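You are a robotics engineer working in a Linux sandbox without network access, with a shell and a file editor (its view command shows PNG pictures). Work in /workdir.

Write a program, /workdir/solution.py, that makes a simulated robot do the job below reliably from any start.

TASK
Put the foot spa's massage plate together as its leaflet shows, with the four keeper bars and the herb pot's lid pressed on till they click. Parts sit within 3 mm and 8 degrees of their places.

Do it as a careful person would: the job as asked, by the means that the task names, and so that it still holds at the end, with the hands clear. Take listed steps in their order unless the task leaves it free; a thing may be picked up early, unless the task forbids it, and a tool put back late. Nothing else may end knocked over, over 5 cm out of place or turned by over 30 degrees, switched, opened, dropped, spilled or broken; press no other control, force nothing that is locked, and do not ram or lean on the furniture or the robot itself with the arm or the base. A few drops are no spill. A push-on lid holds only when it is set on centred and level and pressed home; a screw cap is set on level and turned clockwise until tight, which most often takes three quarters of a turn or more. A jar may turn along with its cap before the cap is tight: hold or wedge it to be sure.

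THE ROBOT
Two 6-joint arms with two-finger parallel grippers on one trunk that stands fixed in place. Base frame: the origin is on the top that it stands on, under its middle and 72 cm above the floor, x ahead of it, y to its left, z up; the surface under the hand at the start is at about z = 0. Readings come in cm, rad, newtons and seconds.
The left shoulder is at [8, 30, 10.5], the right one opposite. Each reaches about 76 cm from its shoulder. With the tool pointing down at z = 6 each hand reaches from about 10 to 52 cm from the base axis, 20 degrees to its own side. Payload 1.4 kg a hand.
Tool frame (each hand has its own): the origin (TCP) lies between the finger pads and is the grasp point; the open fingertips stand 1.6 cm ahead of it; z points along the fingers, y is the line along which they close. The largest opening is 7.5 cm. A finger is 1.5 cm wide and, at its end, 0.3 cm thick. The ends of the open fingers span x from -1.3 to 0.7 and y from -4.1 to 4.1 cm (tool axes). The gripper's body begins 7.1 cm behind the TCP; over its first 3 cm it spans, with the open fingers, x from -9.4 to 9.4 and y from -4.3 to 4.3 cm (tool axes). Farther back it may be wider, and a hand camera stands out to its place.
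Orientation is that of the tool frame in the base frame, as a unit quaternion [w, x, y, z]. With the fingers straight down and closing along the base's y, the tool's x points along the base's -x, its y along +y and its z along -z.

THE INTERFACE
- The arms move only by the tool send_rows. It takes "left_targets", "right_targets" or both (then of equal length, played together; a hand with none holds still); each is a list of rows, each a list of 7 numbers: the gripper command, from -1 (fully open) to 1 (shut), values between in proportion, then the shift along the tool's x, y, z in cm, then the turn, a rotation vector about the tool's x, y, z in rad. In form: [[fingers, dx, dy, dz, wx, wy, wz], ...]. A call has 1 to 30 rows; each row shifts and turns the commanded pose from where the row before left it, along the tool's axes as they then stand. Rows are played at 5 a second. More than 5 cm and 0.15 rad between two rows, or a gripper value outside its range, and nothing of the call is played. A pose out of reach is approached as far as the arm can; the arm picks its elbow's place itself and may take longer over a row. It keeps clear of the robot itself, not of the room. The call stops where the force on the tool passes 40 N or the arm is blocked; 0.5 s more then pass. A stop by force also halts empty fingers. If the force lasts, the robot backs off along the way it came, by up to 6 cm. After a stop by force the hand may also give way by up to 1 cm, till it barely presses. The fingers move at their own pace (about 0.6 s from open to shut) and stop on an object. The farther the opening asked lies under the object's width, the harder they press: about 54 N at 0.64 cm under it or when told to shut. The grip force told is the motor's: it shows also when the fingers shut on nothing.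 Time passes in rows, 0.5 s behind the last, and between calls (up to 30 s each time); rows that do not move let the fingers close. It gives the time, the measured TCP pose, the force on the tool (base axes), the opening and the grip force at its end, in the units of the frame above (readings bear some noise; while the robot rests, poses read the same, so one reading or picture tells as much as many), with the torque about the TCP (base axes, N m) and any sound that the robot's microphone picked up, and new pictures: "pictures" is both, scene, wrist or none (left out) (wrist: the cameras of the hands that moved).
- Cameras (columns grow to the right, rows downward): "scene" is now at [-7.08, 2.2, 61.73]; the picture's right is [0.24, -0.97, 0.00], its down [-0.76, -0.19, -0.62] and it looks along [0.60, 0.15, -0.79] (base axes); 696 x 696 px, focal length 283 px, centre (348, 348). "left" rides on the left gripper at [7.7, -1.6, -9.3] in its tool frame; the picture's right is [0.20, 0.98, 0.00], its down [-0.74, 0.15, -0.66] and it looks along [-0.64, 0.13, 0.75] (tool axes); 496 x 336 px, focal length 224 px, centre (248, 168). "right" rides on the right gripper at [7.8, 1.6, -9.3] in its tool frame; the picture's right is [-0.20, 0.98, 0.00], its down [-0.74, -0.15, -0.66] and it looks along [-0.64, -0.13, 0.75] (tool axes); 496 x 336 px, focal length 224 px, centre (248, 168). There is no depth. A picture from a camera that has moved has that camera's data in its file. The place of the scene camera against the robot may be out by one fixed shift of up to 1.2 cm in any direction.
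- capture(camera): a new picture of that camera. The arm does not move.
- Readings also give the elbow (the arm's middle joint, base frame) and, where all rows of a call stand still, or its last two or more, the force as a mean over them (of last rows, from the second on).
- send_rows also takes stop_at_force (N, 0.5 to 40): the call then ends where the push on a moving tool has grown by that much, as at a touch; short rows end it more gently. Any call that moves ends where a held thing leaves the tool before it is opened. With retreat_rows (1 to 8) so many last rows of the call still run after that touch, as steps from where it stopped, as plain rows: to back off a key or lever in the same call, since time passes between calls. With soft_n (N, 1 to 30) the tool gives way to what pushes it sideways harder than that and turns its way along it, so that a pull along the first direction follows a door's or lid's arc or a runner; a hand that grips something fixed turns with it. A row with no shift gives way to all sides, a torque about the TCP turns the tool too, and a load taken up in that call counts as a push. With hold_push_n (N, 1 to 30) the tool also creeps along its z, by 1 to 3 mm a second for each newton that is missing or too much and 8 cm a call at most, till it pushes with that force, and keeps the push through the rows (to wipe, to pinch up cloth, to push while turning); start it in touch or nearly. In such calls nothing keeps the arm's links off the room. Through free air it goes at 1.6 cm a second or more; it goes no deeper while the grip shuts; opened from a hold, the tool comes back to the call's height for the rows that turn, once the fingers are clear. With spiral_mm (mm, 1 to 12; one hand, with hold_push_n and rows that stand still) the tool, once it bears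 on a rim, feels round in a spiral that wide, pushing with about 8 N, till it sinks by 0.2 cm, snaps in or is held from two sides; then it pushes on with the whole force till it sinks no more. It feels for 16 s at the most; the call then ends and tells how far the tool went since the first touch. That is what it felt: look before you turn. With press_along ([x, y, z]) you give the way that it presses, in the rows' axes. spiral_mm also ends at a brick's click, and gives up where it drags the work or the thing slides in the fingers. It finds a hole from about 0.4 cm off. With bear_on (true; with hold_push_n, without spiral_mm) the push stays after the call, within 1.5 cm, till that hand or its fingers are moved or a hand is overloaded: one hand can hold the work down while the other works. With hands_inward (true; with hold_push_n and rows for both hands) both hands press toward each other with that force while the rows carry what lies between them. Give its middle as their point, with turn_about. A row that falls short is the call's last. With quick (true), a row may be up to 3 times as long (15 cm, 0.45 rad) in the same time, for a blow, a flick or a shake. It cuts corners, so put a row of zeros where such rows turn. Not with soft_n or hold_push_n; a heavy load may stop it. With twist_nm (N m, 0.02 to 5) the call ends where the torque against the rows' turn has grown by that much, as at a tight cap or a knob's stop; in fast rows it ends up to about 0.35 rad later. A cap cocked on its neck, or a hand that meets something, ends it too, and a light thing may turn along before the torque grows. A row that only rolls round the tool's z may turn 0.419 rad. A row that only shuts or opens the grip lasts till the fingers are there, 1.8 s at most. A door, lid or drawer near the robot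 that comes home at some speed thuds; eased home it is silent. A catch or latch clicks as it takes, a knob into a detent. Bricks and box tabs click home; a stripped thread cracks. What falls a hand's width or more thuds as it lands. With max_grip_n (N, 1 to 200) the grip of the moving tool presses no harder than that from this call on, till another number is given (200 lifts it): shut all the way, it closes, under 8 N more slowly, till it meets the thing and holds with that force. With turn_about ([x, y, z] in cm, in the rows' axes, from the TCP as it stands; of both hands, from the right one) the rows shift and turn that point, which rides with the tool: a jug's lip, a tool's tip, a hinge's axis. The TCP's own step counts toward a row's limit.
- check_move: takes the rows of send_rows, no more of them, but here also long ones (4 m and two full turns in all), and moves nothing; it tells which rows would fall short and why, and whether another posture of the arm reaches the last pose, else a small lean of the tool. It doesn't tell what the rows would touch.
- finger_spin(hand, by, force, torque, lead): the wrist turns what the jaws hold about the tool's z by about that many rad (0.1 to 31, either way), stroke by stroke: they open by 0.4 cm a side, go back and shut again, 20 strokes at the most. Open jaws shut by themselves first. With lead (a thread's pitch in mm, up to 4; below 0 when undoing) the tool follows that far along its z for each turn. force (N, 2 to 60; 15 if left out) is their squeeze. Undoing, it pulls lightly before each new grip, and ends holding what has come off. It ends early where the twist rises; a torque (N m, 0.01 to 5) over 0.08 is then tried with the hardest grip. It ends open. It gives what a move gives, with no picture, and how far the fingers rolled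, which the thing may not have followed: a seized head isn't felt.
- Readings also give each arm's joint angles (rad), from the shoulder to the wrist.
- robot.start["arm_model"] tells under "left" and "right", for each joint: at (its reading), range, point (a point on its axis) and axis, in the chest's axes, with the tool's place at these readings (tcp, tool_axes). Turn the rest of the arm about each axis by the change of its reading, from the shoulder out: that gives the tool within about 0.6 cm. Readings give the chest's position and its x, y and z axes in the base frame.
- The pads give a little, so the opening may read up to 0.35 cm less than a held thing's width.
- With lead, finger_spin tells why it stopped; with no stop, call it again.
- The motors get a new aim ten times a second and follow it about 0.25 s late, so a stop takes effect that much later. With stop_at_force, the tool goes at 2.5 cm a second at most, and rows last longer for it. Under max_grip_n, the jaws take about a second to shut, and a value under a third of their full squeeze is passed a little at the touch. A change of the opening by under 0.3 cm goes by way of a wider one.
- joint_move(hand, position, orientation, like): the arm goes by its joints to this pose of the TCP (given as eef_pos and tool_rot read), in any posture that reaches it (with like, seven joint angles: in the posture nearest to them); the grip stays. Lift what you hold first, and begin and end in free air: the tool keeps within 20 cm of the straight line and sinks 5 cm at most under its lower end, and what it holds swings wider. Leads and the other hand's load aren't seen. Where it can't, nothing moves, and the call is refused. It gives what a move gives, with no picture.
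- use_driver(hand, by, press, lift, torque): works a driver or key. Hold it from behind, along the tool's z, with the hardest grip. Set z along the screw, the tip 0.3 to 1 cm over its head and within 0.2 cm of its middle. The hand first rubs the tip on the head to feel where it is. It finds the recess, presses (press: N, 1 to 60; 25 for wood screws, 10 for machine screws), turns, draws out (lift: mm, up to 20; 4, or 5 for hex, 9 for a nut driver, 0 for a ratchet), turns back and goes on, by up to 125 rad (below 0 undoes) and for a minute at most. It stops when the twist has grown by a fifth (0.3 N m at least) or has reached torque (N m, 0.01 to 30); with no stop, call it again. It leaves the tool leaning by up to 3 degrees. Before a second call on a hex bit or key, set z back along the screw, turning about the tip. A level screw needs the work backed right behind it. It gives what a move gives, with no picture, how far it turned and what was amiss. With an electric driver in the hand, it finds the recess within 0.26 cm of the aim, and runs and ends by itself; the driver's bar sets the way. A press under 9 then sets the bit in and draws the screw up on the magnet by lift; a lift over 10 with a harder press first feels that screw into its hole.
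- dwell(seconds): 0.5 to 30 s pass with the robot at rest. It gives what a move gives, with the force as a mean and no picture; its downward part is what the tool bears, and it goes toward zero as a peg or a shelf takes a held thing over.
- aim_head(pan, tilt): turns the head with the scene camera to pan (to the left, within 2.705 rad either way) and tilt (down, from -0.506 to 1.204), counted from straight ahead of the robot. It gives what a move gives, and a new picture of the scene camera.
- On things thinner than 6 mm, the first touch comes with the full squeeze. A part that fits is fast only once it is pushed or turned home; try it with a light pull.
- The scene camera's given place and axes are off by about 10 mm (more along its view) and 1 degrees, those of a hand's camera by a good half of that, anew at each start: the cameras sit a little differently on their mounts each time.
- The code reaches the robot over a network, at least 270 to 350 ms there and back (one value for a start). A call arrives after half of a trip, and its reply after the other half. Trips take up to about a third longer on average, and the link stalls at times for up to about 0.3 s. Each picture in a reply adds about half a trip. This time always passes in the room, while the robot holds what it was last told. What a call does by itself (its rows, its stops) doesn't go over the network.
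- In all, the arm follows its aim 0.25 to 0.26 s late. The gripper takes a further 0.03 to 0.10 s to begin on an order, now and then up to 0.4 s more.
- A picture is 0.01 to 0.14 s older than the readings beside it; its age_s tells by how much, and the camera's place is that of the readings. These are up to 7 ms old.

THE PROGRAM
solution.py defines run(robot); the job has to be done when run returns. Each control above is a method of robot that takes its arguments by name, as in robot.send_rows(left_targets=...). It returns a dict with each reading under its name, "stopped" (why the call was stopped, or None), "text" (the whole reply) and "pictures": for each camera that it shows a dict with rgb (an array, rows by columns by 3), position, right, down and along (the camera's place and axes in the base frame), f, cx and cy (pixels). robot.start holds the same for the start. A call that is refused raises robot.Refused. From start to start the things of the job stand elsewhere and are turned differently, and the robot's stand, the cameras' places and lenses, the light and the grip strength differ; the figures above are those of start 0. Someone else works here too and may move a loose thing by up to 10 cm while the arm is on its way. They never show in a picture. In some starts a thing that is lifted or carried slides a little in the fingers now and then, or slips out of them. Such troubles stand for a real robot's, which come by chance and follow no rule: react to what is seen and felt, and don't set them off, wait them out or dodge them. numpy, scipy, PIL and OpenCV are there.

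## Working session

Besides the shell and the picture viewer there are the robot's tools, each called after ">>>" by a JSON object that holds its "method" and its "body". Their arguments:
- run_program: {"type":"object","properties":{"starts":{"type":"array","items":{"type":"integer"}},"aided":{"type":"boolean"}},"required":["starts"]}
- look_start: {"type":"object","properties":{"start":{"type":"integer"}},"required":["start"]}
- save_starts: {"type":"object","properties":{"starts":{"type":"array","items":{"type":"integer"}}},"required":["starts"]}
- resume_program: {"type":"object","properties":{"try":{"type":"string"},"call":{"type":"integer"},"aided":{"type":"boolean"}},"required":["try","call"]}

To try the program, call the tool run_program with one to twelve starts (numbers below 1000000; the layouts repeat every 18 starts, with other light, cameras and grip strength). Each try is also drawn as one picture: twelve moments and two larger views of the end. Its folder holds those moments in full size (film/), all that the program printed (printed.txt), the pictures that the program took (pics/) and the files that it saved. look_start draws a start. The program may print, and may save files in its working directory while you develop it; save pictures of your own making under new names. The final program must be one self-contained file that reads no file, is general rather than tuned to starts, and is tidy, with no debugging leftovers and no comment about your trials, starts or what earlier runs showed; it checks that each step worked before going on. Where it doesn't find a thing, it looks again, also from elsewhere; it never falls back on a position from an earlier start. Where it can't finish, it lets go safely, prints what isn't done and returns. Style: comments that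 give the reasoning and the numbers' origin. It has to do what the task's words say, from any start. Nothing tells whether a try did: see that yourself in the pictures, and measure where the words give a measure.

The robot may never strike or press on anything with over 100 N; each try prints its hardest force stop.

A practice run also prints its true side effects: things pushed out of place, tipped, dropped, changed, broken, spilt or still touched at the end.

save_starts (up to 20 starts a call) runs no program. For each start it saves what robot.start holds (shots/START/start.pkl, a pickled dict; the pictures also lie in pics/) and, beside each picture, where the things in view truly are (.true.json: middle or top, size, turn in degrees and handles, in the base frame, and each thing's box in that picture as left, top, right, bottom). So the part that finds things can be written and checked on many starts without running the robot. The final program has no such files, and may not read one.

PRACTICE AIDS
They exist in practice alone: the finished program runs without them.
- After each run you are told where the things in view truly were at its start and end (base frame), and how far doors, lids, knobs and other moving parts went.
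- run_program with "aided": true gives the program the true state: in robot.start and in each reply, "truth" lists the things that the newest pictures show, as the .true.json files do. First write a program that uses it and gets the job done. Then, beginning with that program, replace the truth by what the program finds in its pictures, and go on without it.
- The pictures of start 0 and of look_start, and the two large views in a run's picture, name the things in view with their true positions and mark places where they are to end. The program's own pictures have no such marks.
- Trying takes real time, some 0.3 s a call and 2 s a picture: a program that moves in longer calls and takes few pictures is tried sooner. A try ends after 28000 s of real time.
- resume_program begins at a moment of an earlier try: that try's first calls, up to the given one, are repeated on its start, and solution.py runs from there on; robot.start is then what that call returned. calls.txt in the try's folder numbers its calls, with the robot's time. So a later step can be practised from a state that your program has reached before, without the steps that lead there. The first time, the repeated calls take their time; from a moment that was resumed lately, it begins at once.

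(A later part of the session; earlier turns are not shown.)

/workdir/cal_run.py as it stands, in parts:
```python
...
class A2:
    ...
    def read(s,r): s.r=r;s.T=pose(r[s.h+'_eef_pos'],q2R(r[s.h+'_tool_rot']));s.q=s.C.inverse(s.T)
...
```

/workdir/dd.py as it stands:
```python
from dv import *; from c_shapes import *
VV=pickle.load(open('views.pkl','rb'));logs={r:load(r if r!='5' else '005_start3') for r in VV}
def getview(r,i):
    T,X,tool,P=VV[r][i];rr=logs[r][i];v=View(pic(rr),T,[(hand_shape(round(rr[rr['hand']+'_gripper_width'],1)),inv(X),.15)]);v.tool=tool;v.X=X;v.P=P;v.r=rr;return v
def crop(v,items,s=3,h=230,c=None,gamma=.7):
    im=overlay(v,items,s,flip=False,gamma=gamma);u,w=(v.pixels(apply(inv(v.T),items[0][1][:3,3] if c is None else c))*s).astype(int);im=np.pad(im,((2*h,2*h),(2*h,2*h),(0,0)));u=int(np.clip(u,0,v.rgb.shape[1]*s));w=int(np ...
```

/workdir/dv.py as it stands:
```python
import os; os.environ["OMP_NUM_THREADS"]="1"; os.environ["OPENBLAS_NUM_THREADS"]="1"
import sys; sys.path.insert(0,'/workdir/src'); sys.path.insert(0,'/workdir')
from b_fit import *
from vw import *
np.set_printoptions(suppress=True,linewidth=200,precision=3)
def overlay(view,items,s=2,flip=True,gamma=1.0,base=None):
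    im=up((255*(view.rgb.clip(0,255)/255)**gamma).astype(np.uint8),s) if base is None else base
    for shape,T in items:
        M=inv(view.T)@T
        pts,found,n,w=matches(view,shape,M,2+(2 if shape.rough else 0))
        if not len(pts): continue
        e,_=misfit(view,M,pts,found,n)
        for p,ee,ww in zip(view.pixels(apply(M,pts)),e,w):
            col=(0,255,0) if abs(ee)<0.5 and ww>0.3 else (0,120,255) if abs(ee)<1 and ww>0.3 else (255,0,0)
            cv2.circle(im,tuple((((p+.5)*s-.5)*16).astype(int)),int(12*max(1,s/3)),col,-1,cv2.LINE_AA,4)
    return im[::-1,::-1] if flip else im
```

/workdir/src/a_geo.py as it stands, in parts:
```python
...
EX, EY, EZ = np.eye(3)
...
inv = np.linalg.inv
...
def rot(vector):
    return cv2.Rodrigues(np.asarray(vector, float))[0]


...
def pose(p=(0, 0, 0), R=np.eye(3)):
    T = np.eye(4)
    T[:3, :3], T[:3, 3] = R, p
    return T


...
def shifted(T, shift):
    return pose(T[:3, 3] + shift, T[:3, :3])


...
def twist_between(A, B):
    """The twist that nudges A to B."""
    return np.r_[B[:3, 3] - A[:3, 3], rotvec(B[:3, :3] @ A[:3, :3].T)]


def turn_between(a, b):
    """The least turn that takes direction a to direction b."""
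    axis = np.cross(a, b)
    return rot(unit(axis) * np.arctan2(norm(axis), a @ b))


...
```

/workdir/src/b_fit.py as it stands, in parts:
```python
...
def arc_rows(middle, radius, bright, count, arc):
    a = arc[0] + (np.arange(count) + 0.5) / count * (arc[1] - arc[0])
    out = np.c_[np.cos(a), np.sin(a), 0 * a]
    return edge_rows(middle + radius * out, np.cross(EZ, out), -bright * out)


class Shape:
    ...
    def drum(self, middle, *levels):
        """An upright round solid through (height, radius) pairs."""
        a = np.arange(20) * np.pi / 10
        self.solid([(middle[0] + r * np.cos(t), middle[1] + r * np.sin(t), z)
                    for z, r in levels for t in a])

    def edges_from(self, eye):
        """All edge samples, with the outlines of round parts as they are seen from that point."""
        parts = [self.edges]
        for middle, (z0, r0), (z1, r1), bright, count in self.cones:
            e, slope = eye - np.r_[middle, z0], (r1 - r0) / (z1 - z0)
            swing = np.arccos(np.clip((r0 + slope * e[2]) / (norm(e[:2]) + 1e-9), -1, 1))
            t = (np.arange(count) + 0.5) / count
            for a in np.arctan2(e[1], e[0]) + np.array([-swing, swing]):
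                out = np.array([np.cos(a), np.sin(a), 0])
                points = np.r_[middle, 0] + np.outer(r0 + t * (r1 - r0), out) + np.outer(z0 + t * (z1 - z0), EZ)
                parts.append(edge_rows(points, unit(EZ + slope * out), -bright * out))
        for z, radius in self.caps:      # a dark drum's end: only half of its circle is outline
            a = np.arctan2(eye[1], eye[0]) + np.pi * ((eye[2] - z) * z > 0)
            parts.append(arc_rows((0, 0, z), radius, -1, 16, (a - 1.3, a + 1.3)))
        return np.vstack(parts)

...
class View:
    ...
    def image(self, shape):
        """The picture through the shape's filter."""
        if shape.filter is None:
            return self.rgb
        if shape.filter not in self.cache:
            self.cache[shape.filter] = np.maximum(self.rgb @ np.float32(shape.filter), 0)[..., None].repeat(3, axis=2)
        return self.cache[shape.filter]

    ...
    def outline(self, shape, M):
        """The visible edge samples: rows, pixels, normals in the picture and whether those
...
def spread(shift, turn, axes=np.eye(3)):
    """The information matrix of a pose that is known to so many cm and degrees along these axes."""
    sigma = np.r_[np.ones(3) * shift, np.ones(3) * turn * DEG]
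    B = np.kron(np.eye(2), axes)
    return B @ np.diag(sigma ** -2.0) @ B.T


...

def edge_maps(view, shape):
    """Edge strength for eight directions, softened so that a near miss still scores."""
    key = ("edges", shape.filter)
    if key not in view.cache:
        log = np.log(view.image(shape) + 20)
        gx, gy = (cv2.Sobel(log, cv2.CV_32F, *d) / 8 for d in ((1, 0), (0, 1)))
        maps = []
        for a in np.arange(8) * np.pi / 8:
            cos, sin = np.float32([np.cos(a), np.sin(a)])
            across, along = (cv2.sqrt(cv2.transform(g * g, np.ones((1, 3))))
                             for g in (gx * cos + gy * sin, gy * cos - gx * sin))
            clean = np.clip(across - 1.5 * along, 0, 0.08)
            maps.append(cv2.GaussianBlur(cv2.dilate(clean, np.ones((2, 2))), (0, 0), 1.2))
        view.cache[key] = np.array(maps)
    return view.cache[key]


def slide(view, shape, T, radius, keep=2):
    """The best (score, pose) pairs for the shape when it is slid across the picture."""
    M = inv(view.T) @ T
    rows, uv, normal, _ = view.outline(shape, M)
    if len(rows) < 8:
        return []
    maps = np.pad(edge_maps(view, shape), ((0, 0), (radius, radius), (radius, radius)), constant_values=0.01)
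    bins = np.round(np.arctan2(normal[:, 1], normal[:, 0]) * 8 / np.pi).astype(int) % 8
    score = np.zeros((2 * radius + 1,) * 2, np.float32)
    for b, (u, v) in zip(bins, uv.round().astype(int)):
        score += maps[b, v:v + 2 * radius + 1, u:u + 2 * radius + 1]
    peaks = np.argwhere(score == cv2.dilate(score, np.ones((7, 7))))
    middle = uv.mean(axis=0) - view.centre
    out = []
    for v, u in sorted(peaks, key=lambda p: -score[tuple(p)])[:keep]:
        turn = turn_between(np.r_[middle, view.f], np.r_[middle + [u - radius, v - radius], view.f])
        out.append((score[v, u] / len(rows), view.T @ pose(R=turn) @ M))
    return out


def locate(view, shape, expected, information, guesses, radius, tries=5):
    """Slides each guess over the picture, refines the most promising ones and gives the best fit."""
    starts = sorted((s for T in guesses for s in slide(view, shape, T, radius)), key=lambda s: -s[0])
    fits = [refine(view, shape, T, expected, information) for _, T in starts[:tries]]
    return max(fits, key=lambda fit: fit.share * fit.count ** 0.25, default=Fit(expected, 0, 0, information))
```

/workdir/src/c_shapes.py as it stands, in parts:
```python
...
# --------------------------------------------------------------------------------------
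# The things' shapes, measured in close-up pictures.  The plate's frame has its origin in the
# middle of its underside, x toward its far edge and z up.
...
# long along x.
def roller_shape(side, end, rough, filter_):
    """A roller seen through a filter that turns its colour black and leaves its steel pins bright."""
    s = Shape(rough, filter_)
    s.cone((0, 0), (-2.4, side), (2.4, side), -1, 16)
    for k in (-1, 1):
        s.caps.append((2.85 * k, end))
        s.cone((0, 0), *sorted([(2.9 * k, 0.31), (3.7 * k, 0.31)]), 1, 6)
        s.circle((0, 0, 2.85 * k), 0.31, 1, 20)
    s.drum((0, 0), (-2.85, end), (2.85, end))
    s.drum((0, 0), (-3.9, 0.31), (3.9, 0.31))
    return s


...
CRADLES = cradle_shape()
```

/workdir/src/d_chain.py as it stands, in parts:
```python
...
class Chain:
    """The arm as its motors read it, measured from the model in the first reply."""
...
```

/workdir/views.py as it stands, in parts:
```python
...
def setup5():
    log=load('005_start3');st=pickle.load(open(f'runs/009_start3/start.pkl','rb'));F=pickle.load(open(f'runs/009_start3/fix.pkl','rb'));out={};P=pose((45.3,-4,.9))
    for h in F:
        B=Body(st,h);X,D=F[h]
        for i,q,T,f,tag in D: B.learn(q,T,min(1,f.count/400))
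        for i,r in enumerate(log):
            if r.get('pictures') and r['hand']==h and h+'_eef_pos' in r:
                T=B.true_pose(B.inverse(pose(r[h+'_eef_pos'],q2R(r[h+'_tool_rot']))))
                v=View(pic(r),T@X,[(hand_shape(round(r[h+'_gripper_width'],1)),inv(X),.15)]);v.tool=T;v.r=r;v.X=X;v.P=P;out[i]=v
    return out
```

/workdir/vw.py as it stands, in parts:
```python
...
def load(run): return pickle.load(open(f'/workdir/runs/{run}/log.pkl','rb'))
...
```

View /workdir/v/a.png

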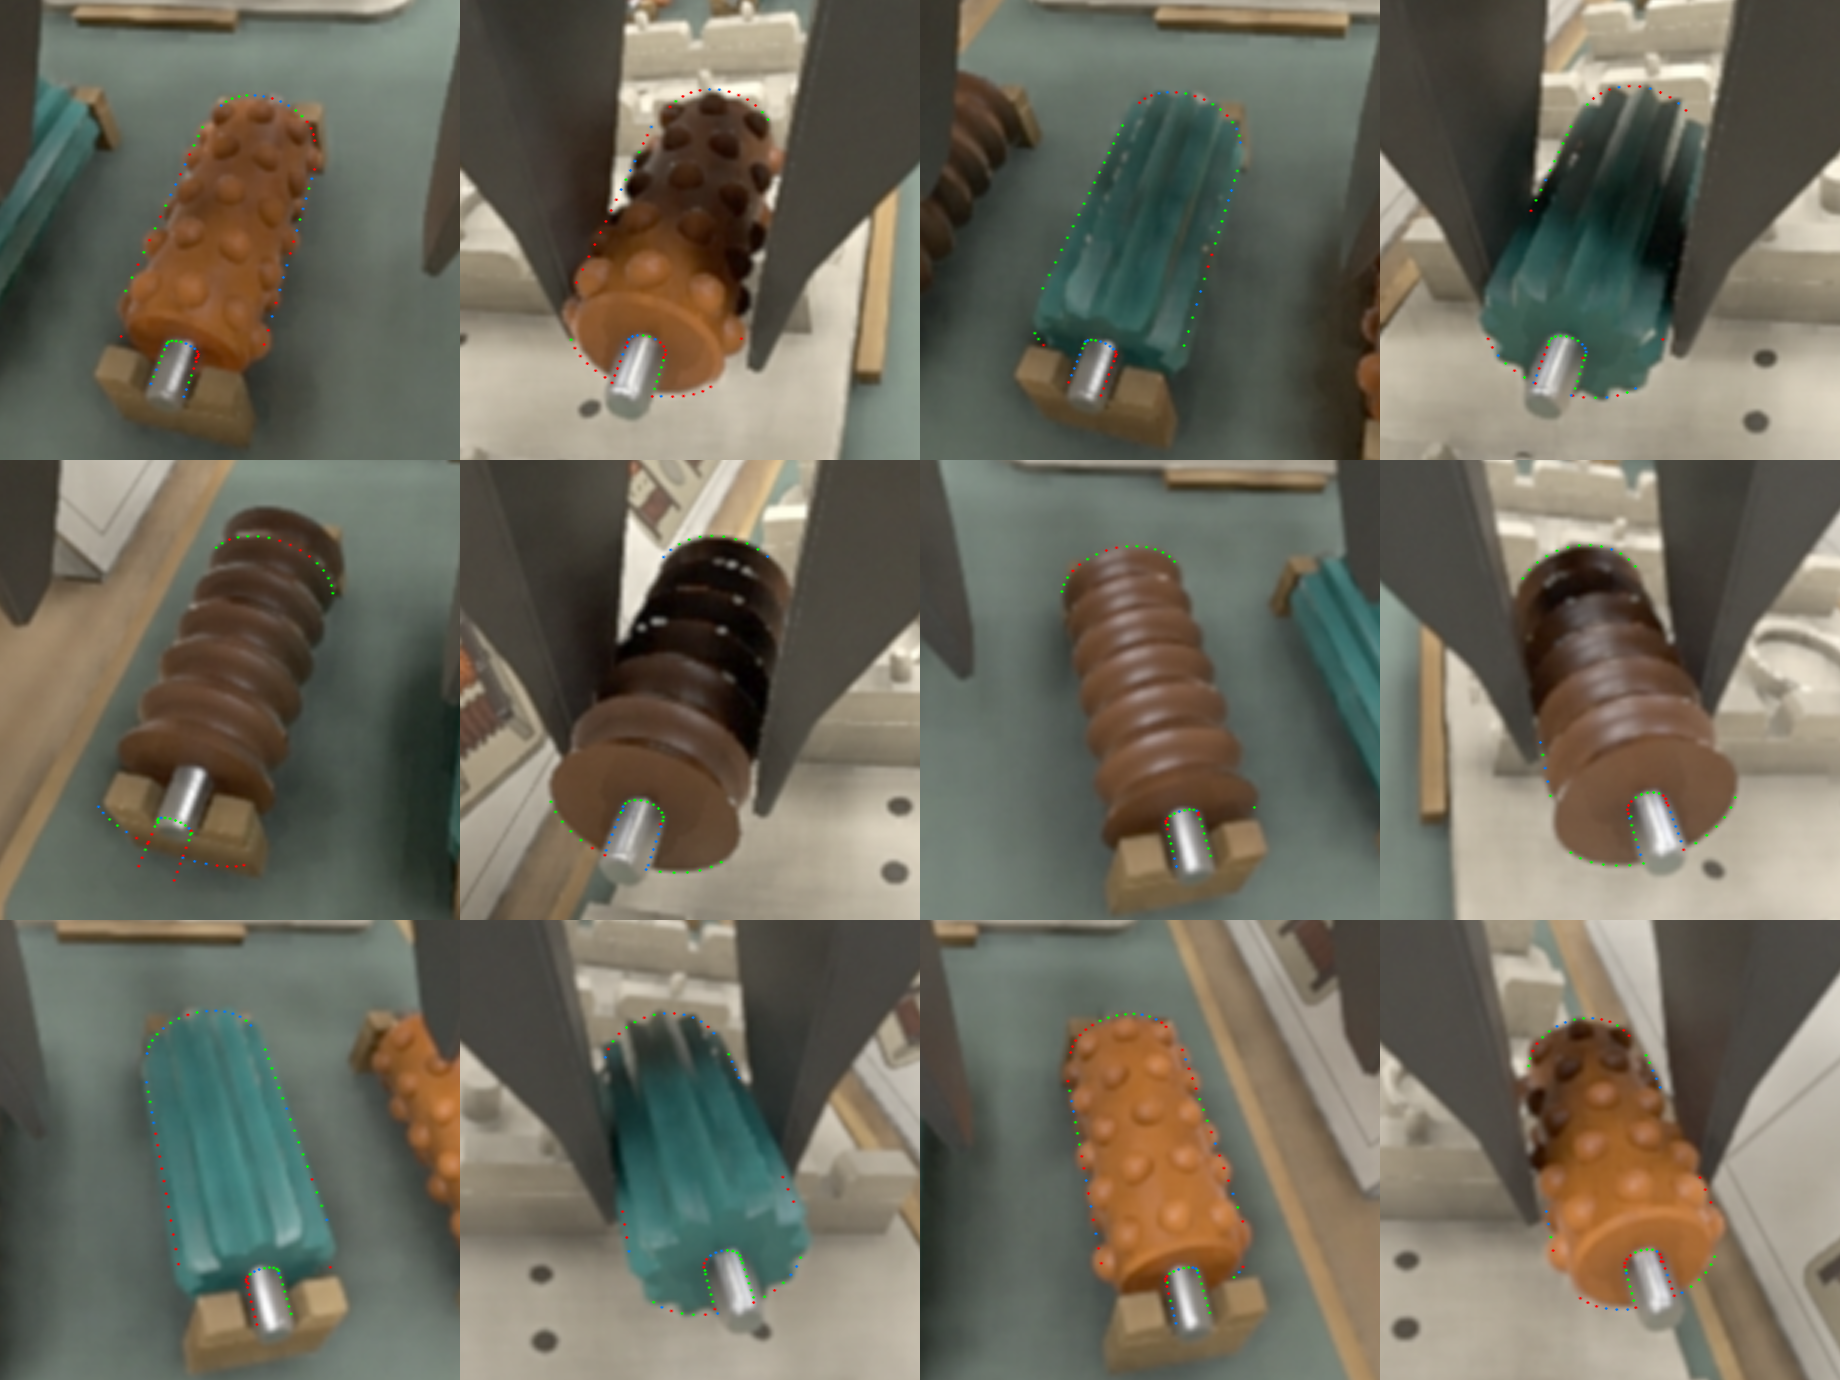

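```bash
cd /workdir; python - <<'E'
s=open('src/b_fit.py').read()
s=s.replace('''        for z, radius in self.caps:      # a dark drum's end: only half of its circle is outline
            a = np.arctan2(eye[1], eye[0]) + np.pi * ((eye[2] - z) * z > 0)
            parts.append(arc_rows((0, 0, z), radius, -1, 16, (a - 1.3, a + 1.3)))
''','''        for z, near, far in self.caps:   # a dark drum's end: only half of its circle is outline
            facing = (eye[2] - z) * z > 0
            a = np.arctan2(eye[1], eye[0]) + np.pi * facing
            parts.append(arc_rows((0, 0, z), near if facing else far, -1, 24, (a - 1.4, a + 1.4)))
''')
a=s.index('def edge_maps(');b=s.index('def locate(')
s=s[:a]+'''def edge_maps(view, shape):
    """Edge strength for 16 directions of brightening, softened so that a near miss still scores."""
    key = ("edges", shape.filter)
    if key not in view.cache:
        log = np.log(view.image(shape) + 20)
        gx, gy = (cv2.Sobel(log, cv2.CV_32F, *d) / 8 for d in ((1, 0), (0, 1)))
        maps, channels = np.zeros((16,) + log.shape[:2], np.float32), np.ones((1, 3))
        for k in range(8):
            cos, sin = np.float32([np.cos(k * np.pi / 8), np.sin(k * np.pi / 8)])
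            across, along = gx * cos + gy * sin, gy * cos - gx * sin
            clean = np.clip(np.sqrt(cv2.transform(across ** 2, channels))
                            - 1.5 * np.sqrt(cv2.transform(along ** 2, channels)), 0, 0.08)
            rising = cv2.transform(across, channels) > 0
            for j, part in ((k, clean * rising), (k + 8, clean * ~rising)):
                maps[j] = cv2.GaussianBlur(cv2.dilate(part, np.ones((2, 2))), (0, 0), 1.2)
        view.cache[key] = maps
    return view.cache[key]


def slide(view, shape, T, radius, keep=2):
    """The best (score, pose) pairs for the shape when it is slid across the picture."""
    M = inv(view.T) @ T
    rows, uv, normal, signed = view.outline(shape, M)
    if len(rows) < 8:
        return []
    maps = edge_maps(view, shape)
    bins = np.round(np.arctan2(normal[:, 1], normal[:, 0]) * 8 / np.pi).astype(int)
    score = np.zeros((2 * radius + 1,) * 2, np.float32)
    for b, sure, at in zip(bins, signed, uv.round()):
        for j in (b,) if sure else (b, b + 8):
            score += cv2.getRectSubPix(maps[j % 16], score.shape, tuple(at))
    peaks = np.argwhere(score == cv2.dilate(score, np.ones((7, 7))))
    middle = uv.mean(axis=0) - view.centre
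    out = []
    for v, u in peaks[np.argsort(-score[tuple(peaks.T)])[:keep]]:
        turn = turn_between(np.r_[middle, view.f], np.r_[middle + [u - radius, v - radius], view.f])
        out.append((score[v, u] / len(rows), view.T @ pose(R=turn) @ M))
    return out


'''+s[b:]
s=s.replace('''            clean = np.clip(''','''            clean = np.clip(''').replace('''        view.cache[key] = maps
''','''        maps[:, [0, -1]] = maps[:, :, [0, -1]] = 0     # this border stands for all that lies beyond it
        view.cache[key] = maps
''')
open('src/b_fit.py','w').write(s)
s=open('src/c_shapes.py').read()
s=s.replace('def roller_shape(side, end, rough, filter_):','def roller_shape(side, near, far, rough, filter_):').replace('s.caps.append((2.85 * k, end))','s.caps.append((2.85 * k, near, far))').replace('s.drum((0, 0), (-2.85, end), (2.85, end))','s.drum((0, 0), (-2.85, near), (2.85, near))').replace('sorted([(2.9 * k, 0.31), (3.7 * k, 0.31)])','sorted([(2.9 * k, 0.29), (3.7 * k, 0.29)])').replace('2.85 * k), 0.31, 1, 20)','2.85 * k), 0.29, 1, 20)').replace('(-3.9, 0.31), (3.9, 0.31)','(-3.9, 0.29), (3.9, 0.29)')
open('src/c_shapes.py','w').write(s)
E
cat > t5.py <<'E'
from dd import *;import time
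FI={'brown':(-1.4,0,2.5),'orange':(-1.1,0,2.5),'teal':(2.5,-1.4,0)}
D={k:[] for k in FI}
for r in ['009_start3','009_start21','009_start39','009_start12']:
  idx=[i for i in VV[r] if logs[r][i]['tag']!='plate']
  for n,(k,x,y) in enumerate([('orange',-5.9,22.5),('teal',0.1,22.5),('brown',6.1,22.5),('brown',-5.9,-22.5),('teal',0.1,-22.5),('orange',6.1,-22.5)]):
    vs=[getview(r,i) for i in idx[7*n:7*n+7]];Q=vs[0].P@pose((x,y,1.7),rot(EX*np.pi/2));vs[2].screens.append((CRADLES,inv(vs[2].T)@vs[2].P,.05))
    D[k].append((vs[2],Q,vs[6],inv(vs[4].tool)@Q))
def test(k,*a):
    S=roller_shape(*a,FI[k]);rng=np.random.default_rng(0);A=[];B=[]
    for v0,Q0,v,H in D[k]:
        f=locate(v0,S,Q0,spread([1,1,.15],[1.5,20,10]),[shifted(Q0,[*rng.normal(0,.4,2),0])],20,2);A.append([*twist_between(Q0,f.T)*[10,10,10,57,57,57],f.share])
        Q=v.tool@H;info=spread([.4,.05,.3],[30,5,1.5],v.tool[:3,:3]);f=locate(v,S,Q,info,[shifted(Q,v.tool[:3,:3]@rng.normal(0,[.3,0,.2]))],20,2)
        B.append([*twist_between(H,inv(v.tool)@f.T)*[10,10,10,57,57,57],f.share]);v.cache.clear();v0.cache.clear()
    A=np.array(A);B=np.array(B);print(k,a,'cradle',*[f'{A[:,j].mean():.1f}±{A[:,j].std():.1f}' for j in (0,1,2)],f'{A[:,6].mean():.2f} hand',*[f'{B[:,j].mean():.1f}±{B[:,j].std():.1f}' for j in (0,1,2,4)],f'{B[:,6].mean():.2f}')
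for a in ((1.42,1.465,1.465,.06),(1.42,1.48,1.48,.04),(1.44,1.5,1.5,.04)): test('brown',*a)
for a in ((1.4,1.19,1.25,.1),(1.4,1.2,1.2,.1),(1.36,1.2,1.2,.1),(1.36,1.2,1.3,.1),(1.36,1.2,1.25,.06)): test('orange',*a)
for a in ((1.45,1.36,1.36,.1),(1.45,1.32,1.36,.1),(1.45,1.36,1.3,.1),(1.45,1.4,1.36,.1),(1.42,1.36,1.3,.14)): test('teal',*a)
E
time python t5.py
```

```text
brown (1.42, 1.465, 1.465, 0.06) cradle 0.1±0.5 -0.7±0.5 0.3±0.2 0.89 hand 1.4±0.6 0.3±0.4 -0.7±0.4 0.9±0.6 0.90
brown (1.42, 1.48, 1.48, 0.04) cradle 0.2±0.4 -0.7±0.5 0.1±0.1 0.85 hand 1.1±0.6 0.3±0.4 -0.3±0.4 0.9±0.5 0.88
brown (1.44, 1.5, 1.5, 0.04) cradle 0.3±0.4 -0.6±0.4 -0.1±0.2 0.85 hand 0.7±0.6 0.3±0.4 0.3±0.4 0.8±0.5 0.88
orange (1.4, 1.19, 1.25, 0.1) cradle 0.3±0.4 0.6±0.2 -0.6±0.4 0.82 hand -0.3±0.7 -0.1±0.4 1.8±0.9 0.6±0.7 0.86
orange (1.4, 1.2, 1.2, 0.1) cradle 0.2±0.3 0.5±0.3 -0.2±0.4 0.81 hand -0.4±0.7 -0.2±0.3 1.6±0.9 -0.0±0.7 0.85
orange (1.36, 1.2, 1.2, 0.1) cradle 0.2±0.3 0.7±0.3 -0.5±0.2 0.72 hand -0.3±0.7 -0.1±0.4 1.5±0.9 0.1±0.8 0.83
orange (1.36, 1.2, 1.3, 0.1) cradle 0.4±0.2 0.7±0.2 -1.1±0.3 0.74 hand -0.2±0.6 -0.2±0.5 1.5±1.0 0.6±1.8 0.85
orange (1.36, 1.2, 1.25, 0.06) cradle 0.3±0.3 0.8±0.3 -0.8±0.2 0.66 hand -0.4±0.7 -0.2±0.4 1.5±1.2 -0.1±1.7 0.80
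teal (1.45, 1.36, 1.36, 0.1) cradle 0.7±0.3 -0.3±0.7 -1.4±0.3 0.91 hand -0.7±0.6 -0.0±0.2 1.6±1.1 -0.4±1.8 0.83
teal (1.45, 1.32, 1.36, 0.1) cradle 0.7±0.4 -0.4±0.6 -1.2±0.3 0.92 hand -0.1±0.7 -0.0±0.2 1.2±1.1 0.0±1.8 0.84
teal (1.45, 1.36, 1.3, 0.1) cradle 0.5±0.4 -0.4±0.7 -0.9±0.4 0.92 hand -0.7±0.6 0.0±0.2 1.0±1.1 -1.6±1.5 0.86
teal (1.45, 1.4, 1.36, 0.1) cradle 0.6±0.4 -0.5±0.7 -1.2±0.3 0.92 hand -1.3±0.6 -0.1±0.2 2.1±1.3 -0.9±1.8 0.83
teal (1.42, 1.36, 1.3, 0.14) cradle 0.6±0.3 -0.2±0.7 -1.1±0.3 0.92 hand -0.7±0.5 0.0±0.2 0.8±0.9 -1.8±1.6 0.88
real	0m21.989s
user	0m20.516s
sys	0m1.452s
```

```bash
cd /workdir; python - <<'E'
from dd import *; from d_chain import *
import glob
keys={}
for f in glob.glob('runs/*/log.pkl'):
    try: L=pickle.load(open(f,'rb'))
    except Exception as e: continue
    for r in L:
        if isinstance(r,dict):
            for k,v in r.items():
                if k not in('pictures','truth','aim','text'): keys.setdefault(k,v) if v is not None else None
for k,v in keys.items(): print(repr(k),str(v)[:200])
st=pickle.load(open('runs/009_start3/start.pkl','rb'))
for h in('left','right'):
    C=Chain(st,h);print(C.limits.T,C.links,np.angle(C.links),C.shoulder,C.base[:3,3],C.to_tool[:3,3])
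print(logs['009_start3'][37]['text']);print([t for t in st['truth'] if 'lid' in t['name']])
E
grep -h -i -A6 "check\|short" runs/00[3-7]*/printed.txt | cut -c1-400 | head -40; df -h /workdir | tail -1
```

```text
't' 3.6
'left_eef_pos' [15.78, 53.81, 13.73]
'left_tool_rot' [0.032, -0.54, 0.841, 0.023]
'left_force' [-0.1, 1.1, 0.4]
'left_mean force' [1.05, 1.61, 0.87]
'left_moment' [0.0, 0.03, 0.0]
'left_gripper_width' 7.47
'left_gripper_force' 0.0
'left_joint angles' [-1.175, 0.04, 0.0, 1.726, 1.299, 1.573, -0.033]
'left_elbow' [7.02, 32.89, 37.15]
'right_eef_pos' [39.89, -29.67, 13.06]
'right_tool_rot' [0.004, 0.004, 1.0, 0.004]
'right_force' [-0.3, -0.1, -0.4]
'right_mean force' [0.57, 0.14, -0.01]
'right_moment' [0.02, -0.01, 0.0]
'right_gripper_width' 7.51
'right_gripper_force' 0.1
'right_joint angles' [0.003, 0.433, 0.0, 1.272, 1.429, 1.562, 0.012]
'right_elbow' [19.19, -30.16, 34.39]
"left joints allow a turn about the tool's z of" [2.094, -2.269]
'chest position' [0.02, 0.01, 10.51]
'chest axes' [[1.0, 0.0, 0.0], [0.0, 1.0, 0.0], [0.0, 0.0, 1.0]]
'head pan, tilt' [-0.086, 0.963]
'hand' left
'tag' 
"right joints allow a turn about the tool's z of" [2.094, -2.094]
'left hand out of reach, approached as far as the arm can' row 2 (row 2: joint 4 at its end (1 is at the shoulder); short by 2.5 cm and 0.0 rad)
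'stopped' stopped in row 4 (left hand): the force on the tool passed its limit at 48 N (the readings are from after the stop); the commanded pose is now the measured one
'stops so far' 1, the hardest at 48 N
'stopped in row 4 (left hand)' the force on the tool passed its limit at 48 N (the readings are from after the stop); the commanded pose is now the measured one
'stopped in row 3 (left hand)' the force on the tool passed its limit at 54 N (the readings are from after the stop); the commanded pose is now the measured one
'right hand out of reach, approached as far as the arm can' row 4 (row 4: the arm would meet the other arm; short by 0.4 cm and 0.0 rad)
'cmd' (array([36., 22., 12.]), array([[-1.,  0.,  0.],
       [-0.,  1.,  0.],
       [ 0.,  0., -1.]]))
'taken' 
[[-3.019 -1.536  0.035 -1.536  0.035 -2.059]
 [ 2.583  2.059  3.054  1.536  3.107  2.059]] [26.407-0.006j 24.504-5.998j  7.405+0.004j] [-0.    -0.24   0.001] (4.09+2.0000249877527656j) [ 6.02 30.01  6.42] [ 4.394  0.    16.629]
[[-2.583 -1.536  0.035 -1.536  0.035 -2.059]
 [ 3.019  2.059  3.054  1.536  3.107  2.059]] [26.407-0.005j 24.497-5.995j  7.404-0.005j] [-0.    -0.24  -0.001] (4.09+2.0000227198415153j) [  6.02 -29.99   6.42] [ 4.399  0.    16.621]
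t: 103.2
left_eef_pos: [39.66, 19.06, 3.25]
left_tool_rot: [0.124, 0.706, 0.697, 0.03]
left_force: [-2.8, 1.1, 4.1]
left_mean force: [-0.85, -0.25, 7.4]
left_moment: [0.05, 0.06, -0.02]
left_gripper_width: 2.98
left_gripper_force: 22.4
left_joint angles: [0.412, 0.204, 0.0, 1.984, 0.7, 1.536, -1.168]
left_elbow: [12.7, 27.14, 36.21]
right_eef_pos: [15.87, -53.81, 14.0]
right_tool_rot: [0.033, 0.539, 0.841, -0.025]
right_force: [-0.1, -0.1, 0.5]
right_mean force: [0.0, -0.08, 0.18]
right_moment: [0.03, 0.04, -0.02]
right_gripper_width: 7.51
right_gripper_force: 0.0
right_joint angles: [-1.169, 0.038, 0.0, 1.716, 1.304, 1.574, -0.031]
right_elbow: [7.28, -32.61, 36.96]
left joints allow a turn about the tool's z of: [0.873, -3.316]
chest position: [0.02, 0.01, 10.51]
chest axes: [[1.0, 0.0, 0.0001], [0.0, 1.0, 0.0], [-0.0001, 0.0, 1.0]]
head pan, tilt: [0.0, 1.0]
[{'name': 'herb pot lid', 'centre': [12.1, -10.4, 0.8], 'size': [4.0, 4.0, 1.6], 'yaw': -9.0, 'tilt': 0, 'foot_top_z': [0.0, 1.6]}]
left hand out of reach, approached as far as the arm can: row 2 (row 2: joint 4 at its end (1 is at the shoulder); short by 2.5 cm and 0.0 rad)
right_eef_pos: [40.0, -29.72, 13.06]
right_tool_rot: [0.004, 0.005, 1.0, 0.004]
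right_force: [-0.2, 0.2, -0.8]
right_moment: [0.01, 0.03, -0.01]
right_gripper_width: 7.5
right_gripper_force: 0.1
--
29 plate cmd [17. 28.  6.] err [3.89 6.02 0.29] rot [ 0.57 -1.03 -2.29] None [8.5 4.2 9.1] w 7.46 65.2 ["row 3 (row 3: the arm would meet the robot's body; short by 1.3 cm and 0.0 rad)"] 
30 plate cmd [40. 30. 13.] err [-0.18  0.87 -0.52] rot [-0.11  0.8   1.72] None [-5.   1.1 -1.2] w 7.46 68.0 [] 
31 R cmd [45.  0. 12.] err [-0.3  -0.23 -0.2 ] rot [-0.48  0.57 -0.84] None [2.9 2.  0.4] w 7.5 71.8 [] 
32 R cmd [45.  3.  8.] err [-0.07 -0.11  0.02] rot [-0.9   0.26  0.53] None [1.1 1.4 1.7] w 7.5 73.5 [] 
33 R cmd [ 45. -11.   8.] err [ 0.21  0.06 -0.19] rot [ 0.2  -0.45 -0.9 ] None [4.  2.3 0.4] w 7.5 75.8 [] 
34 R cmd [ 40. -11.   7.] err [0.45 0.11 0.09] rot [ 0.06 -0.59  0.4 ] None [-2.5 -2.2  0.1] w 7.5 77.4 [] 
35 R cmd [ 51. -11.   7.] err [-0.51  0.04 -0.09] rot [ 0.05  0.8  -0.6 ] None [-4.3 -2.3 -1.4] w 7.5 79.4 [] 
/dev/vda        252G  1.9G   80G   3% /
```

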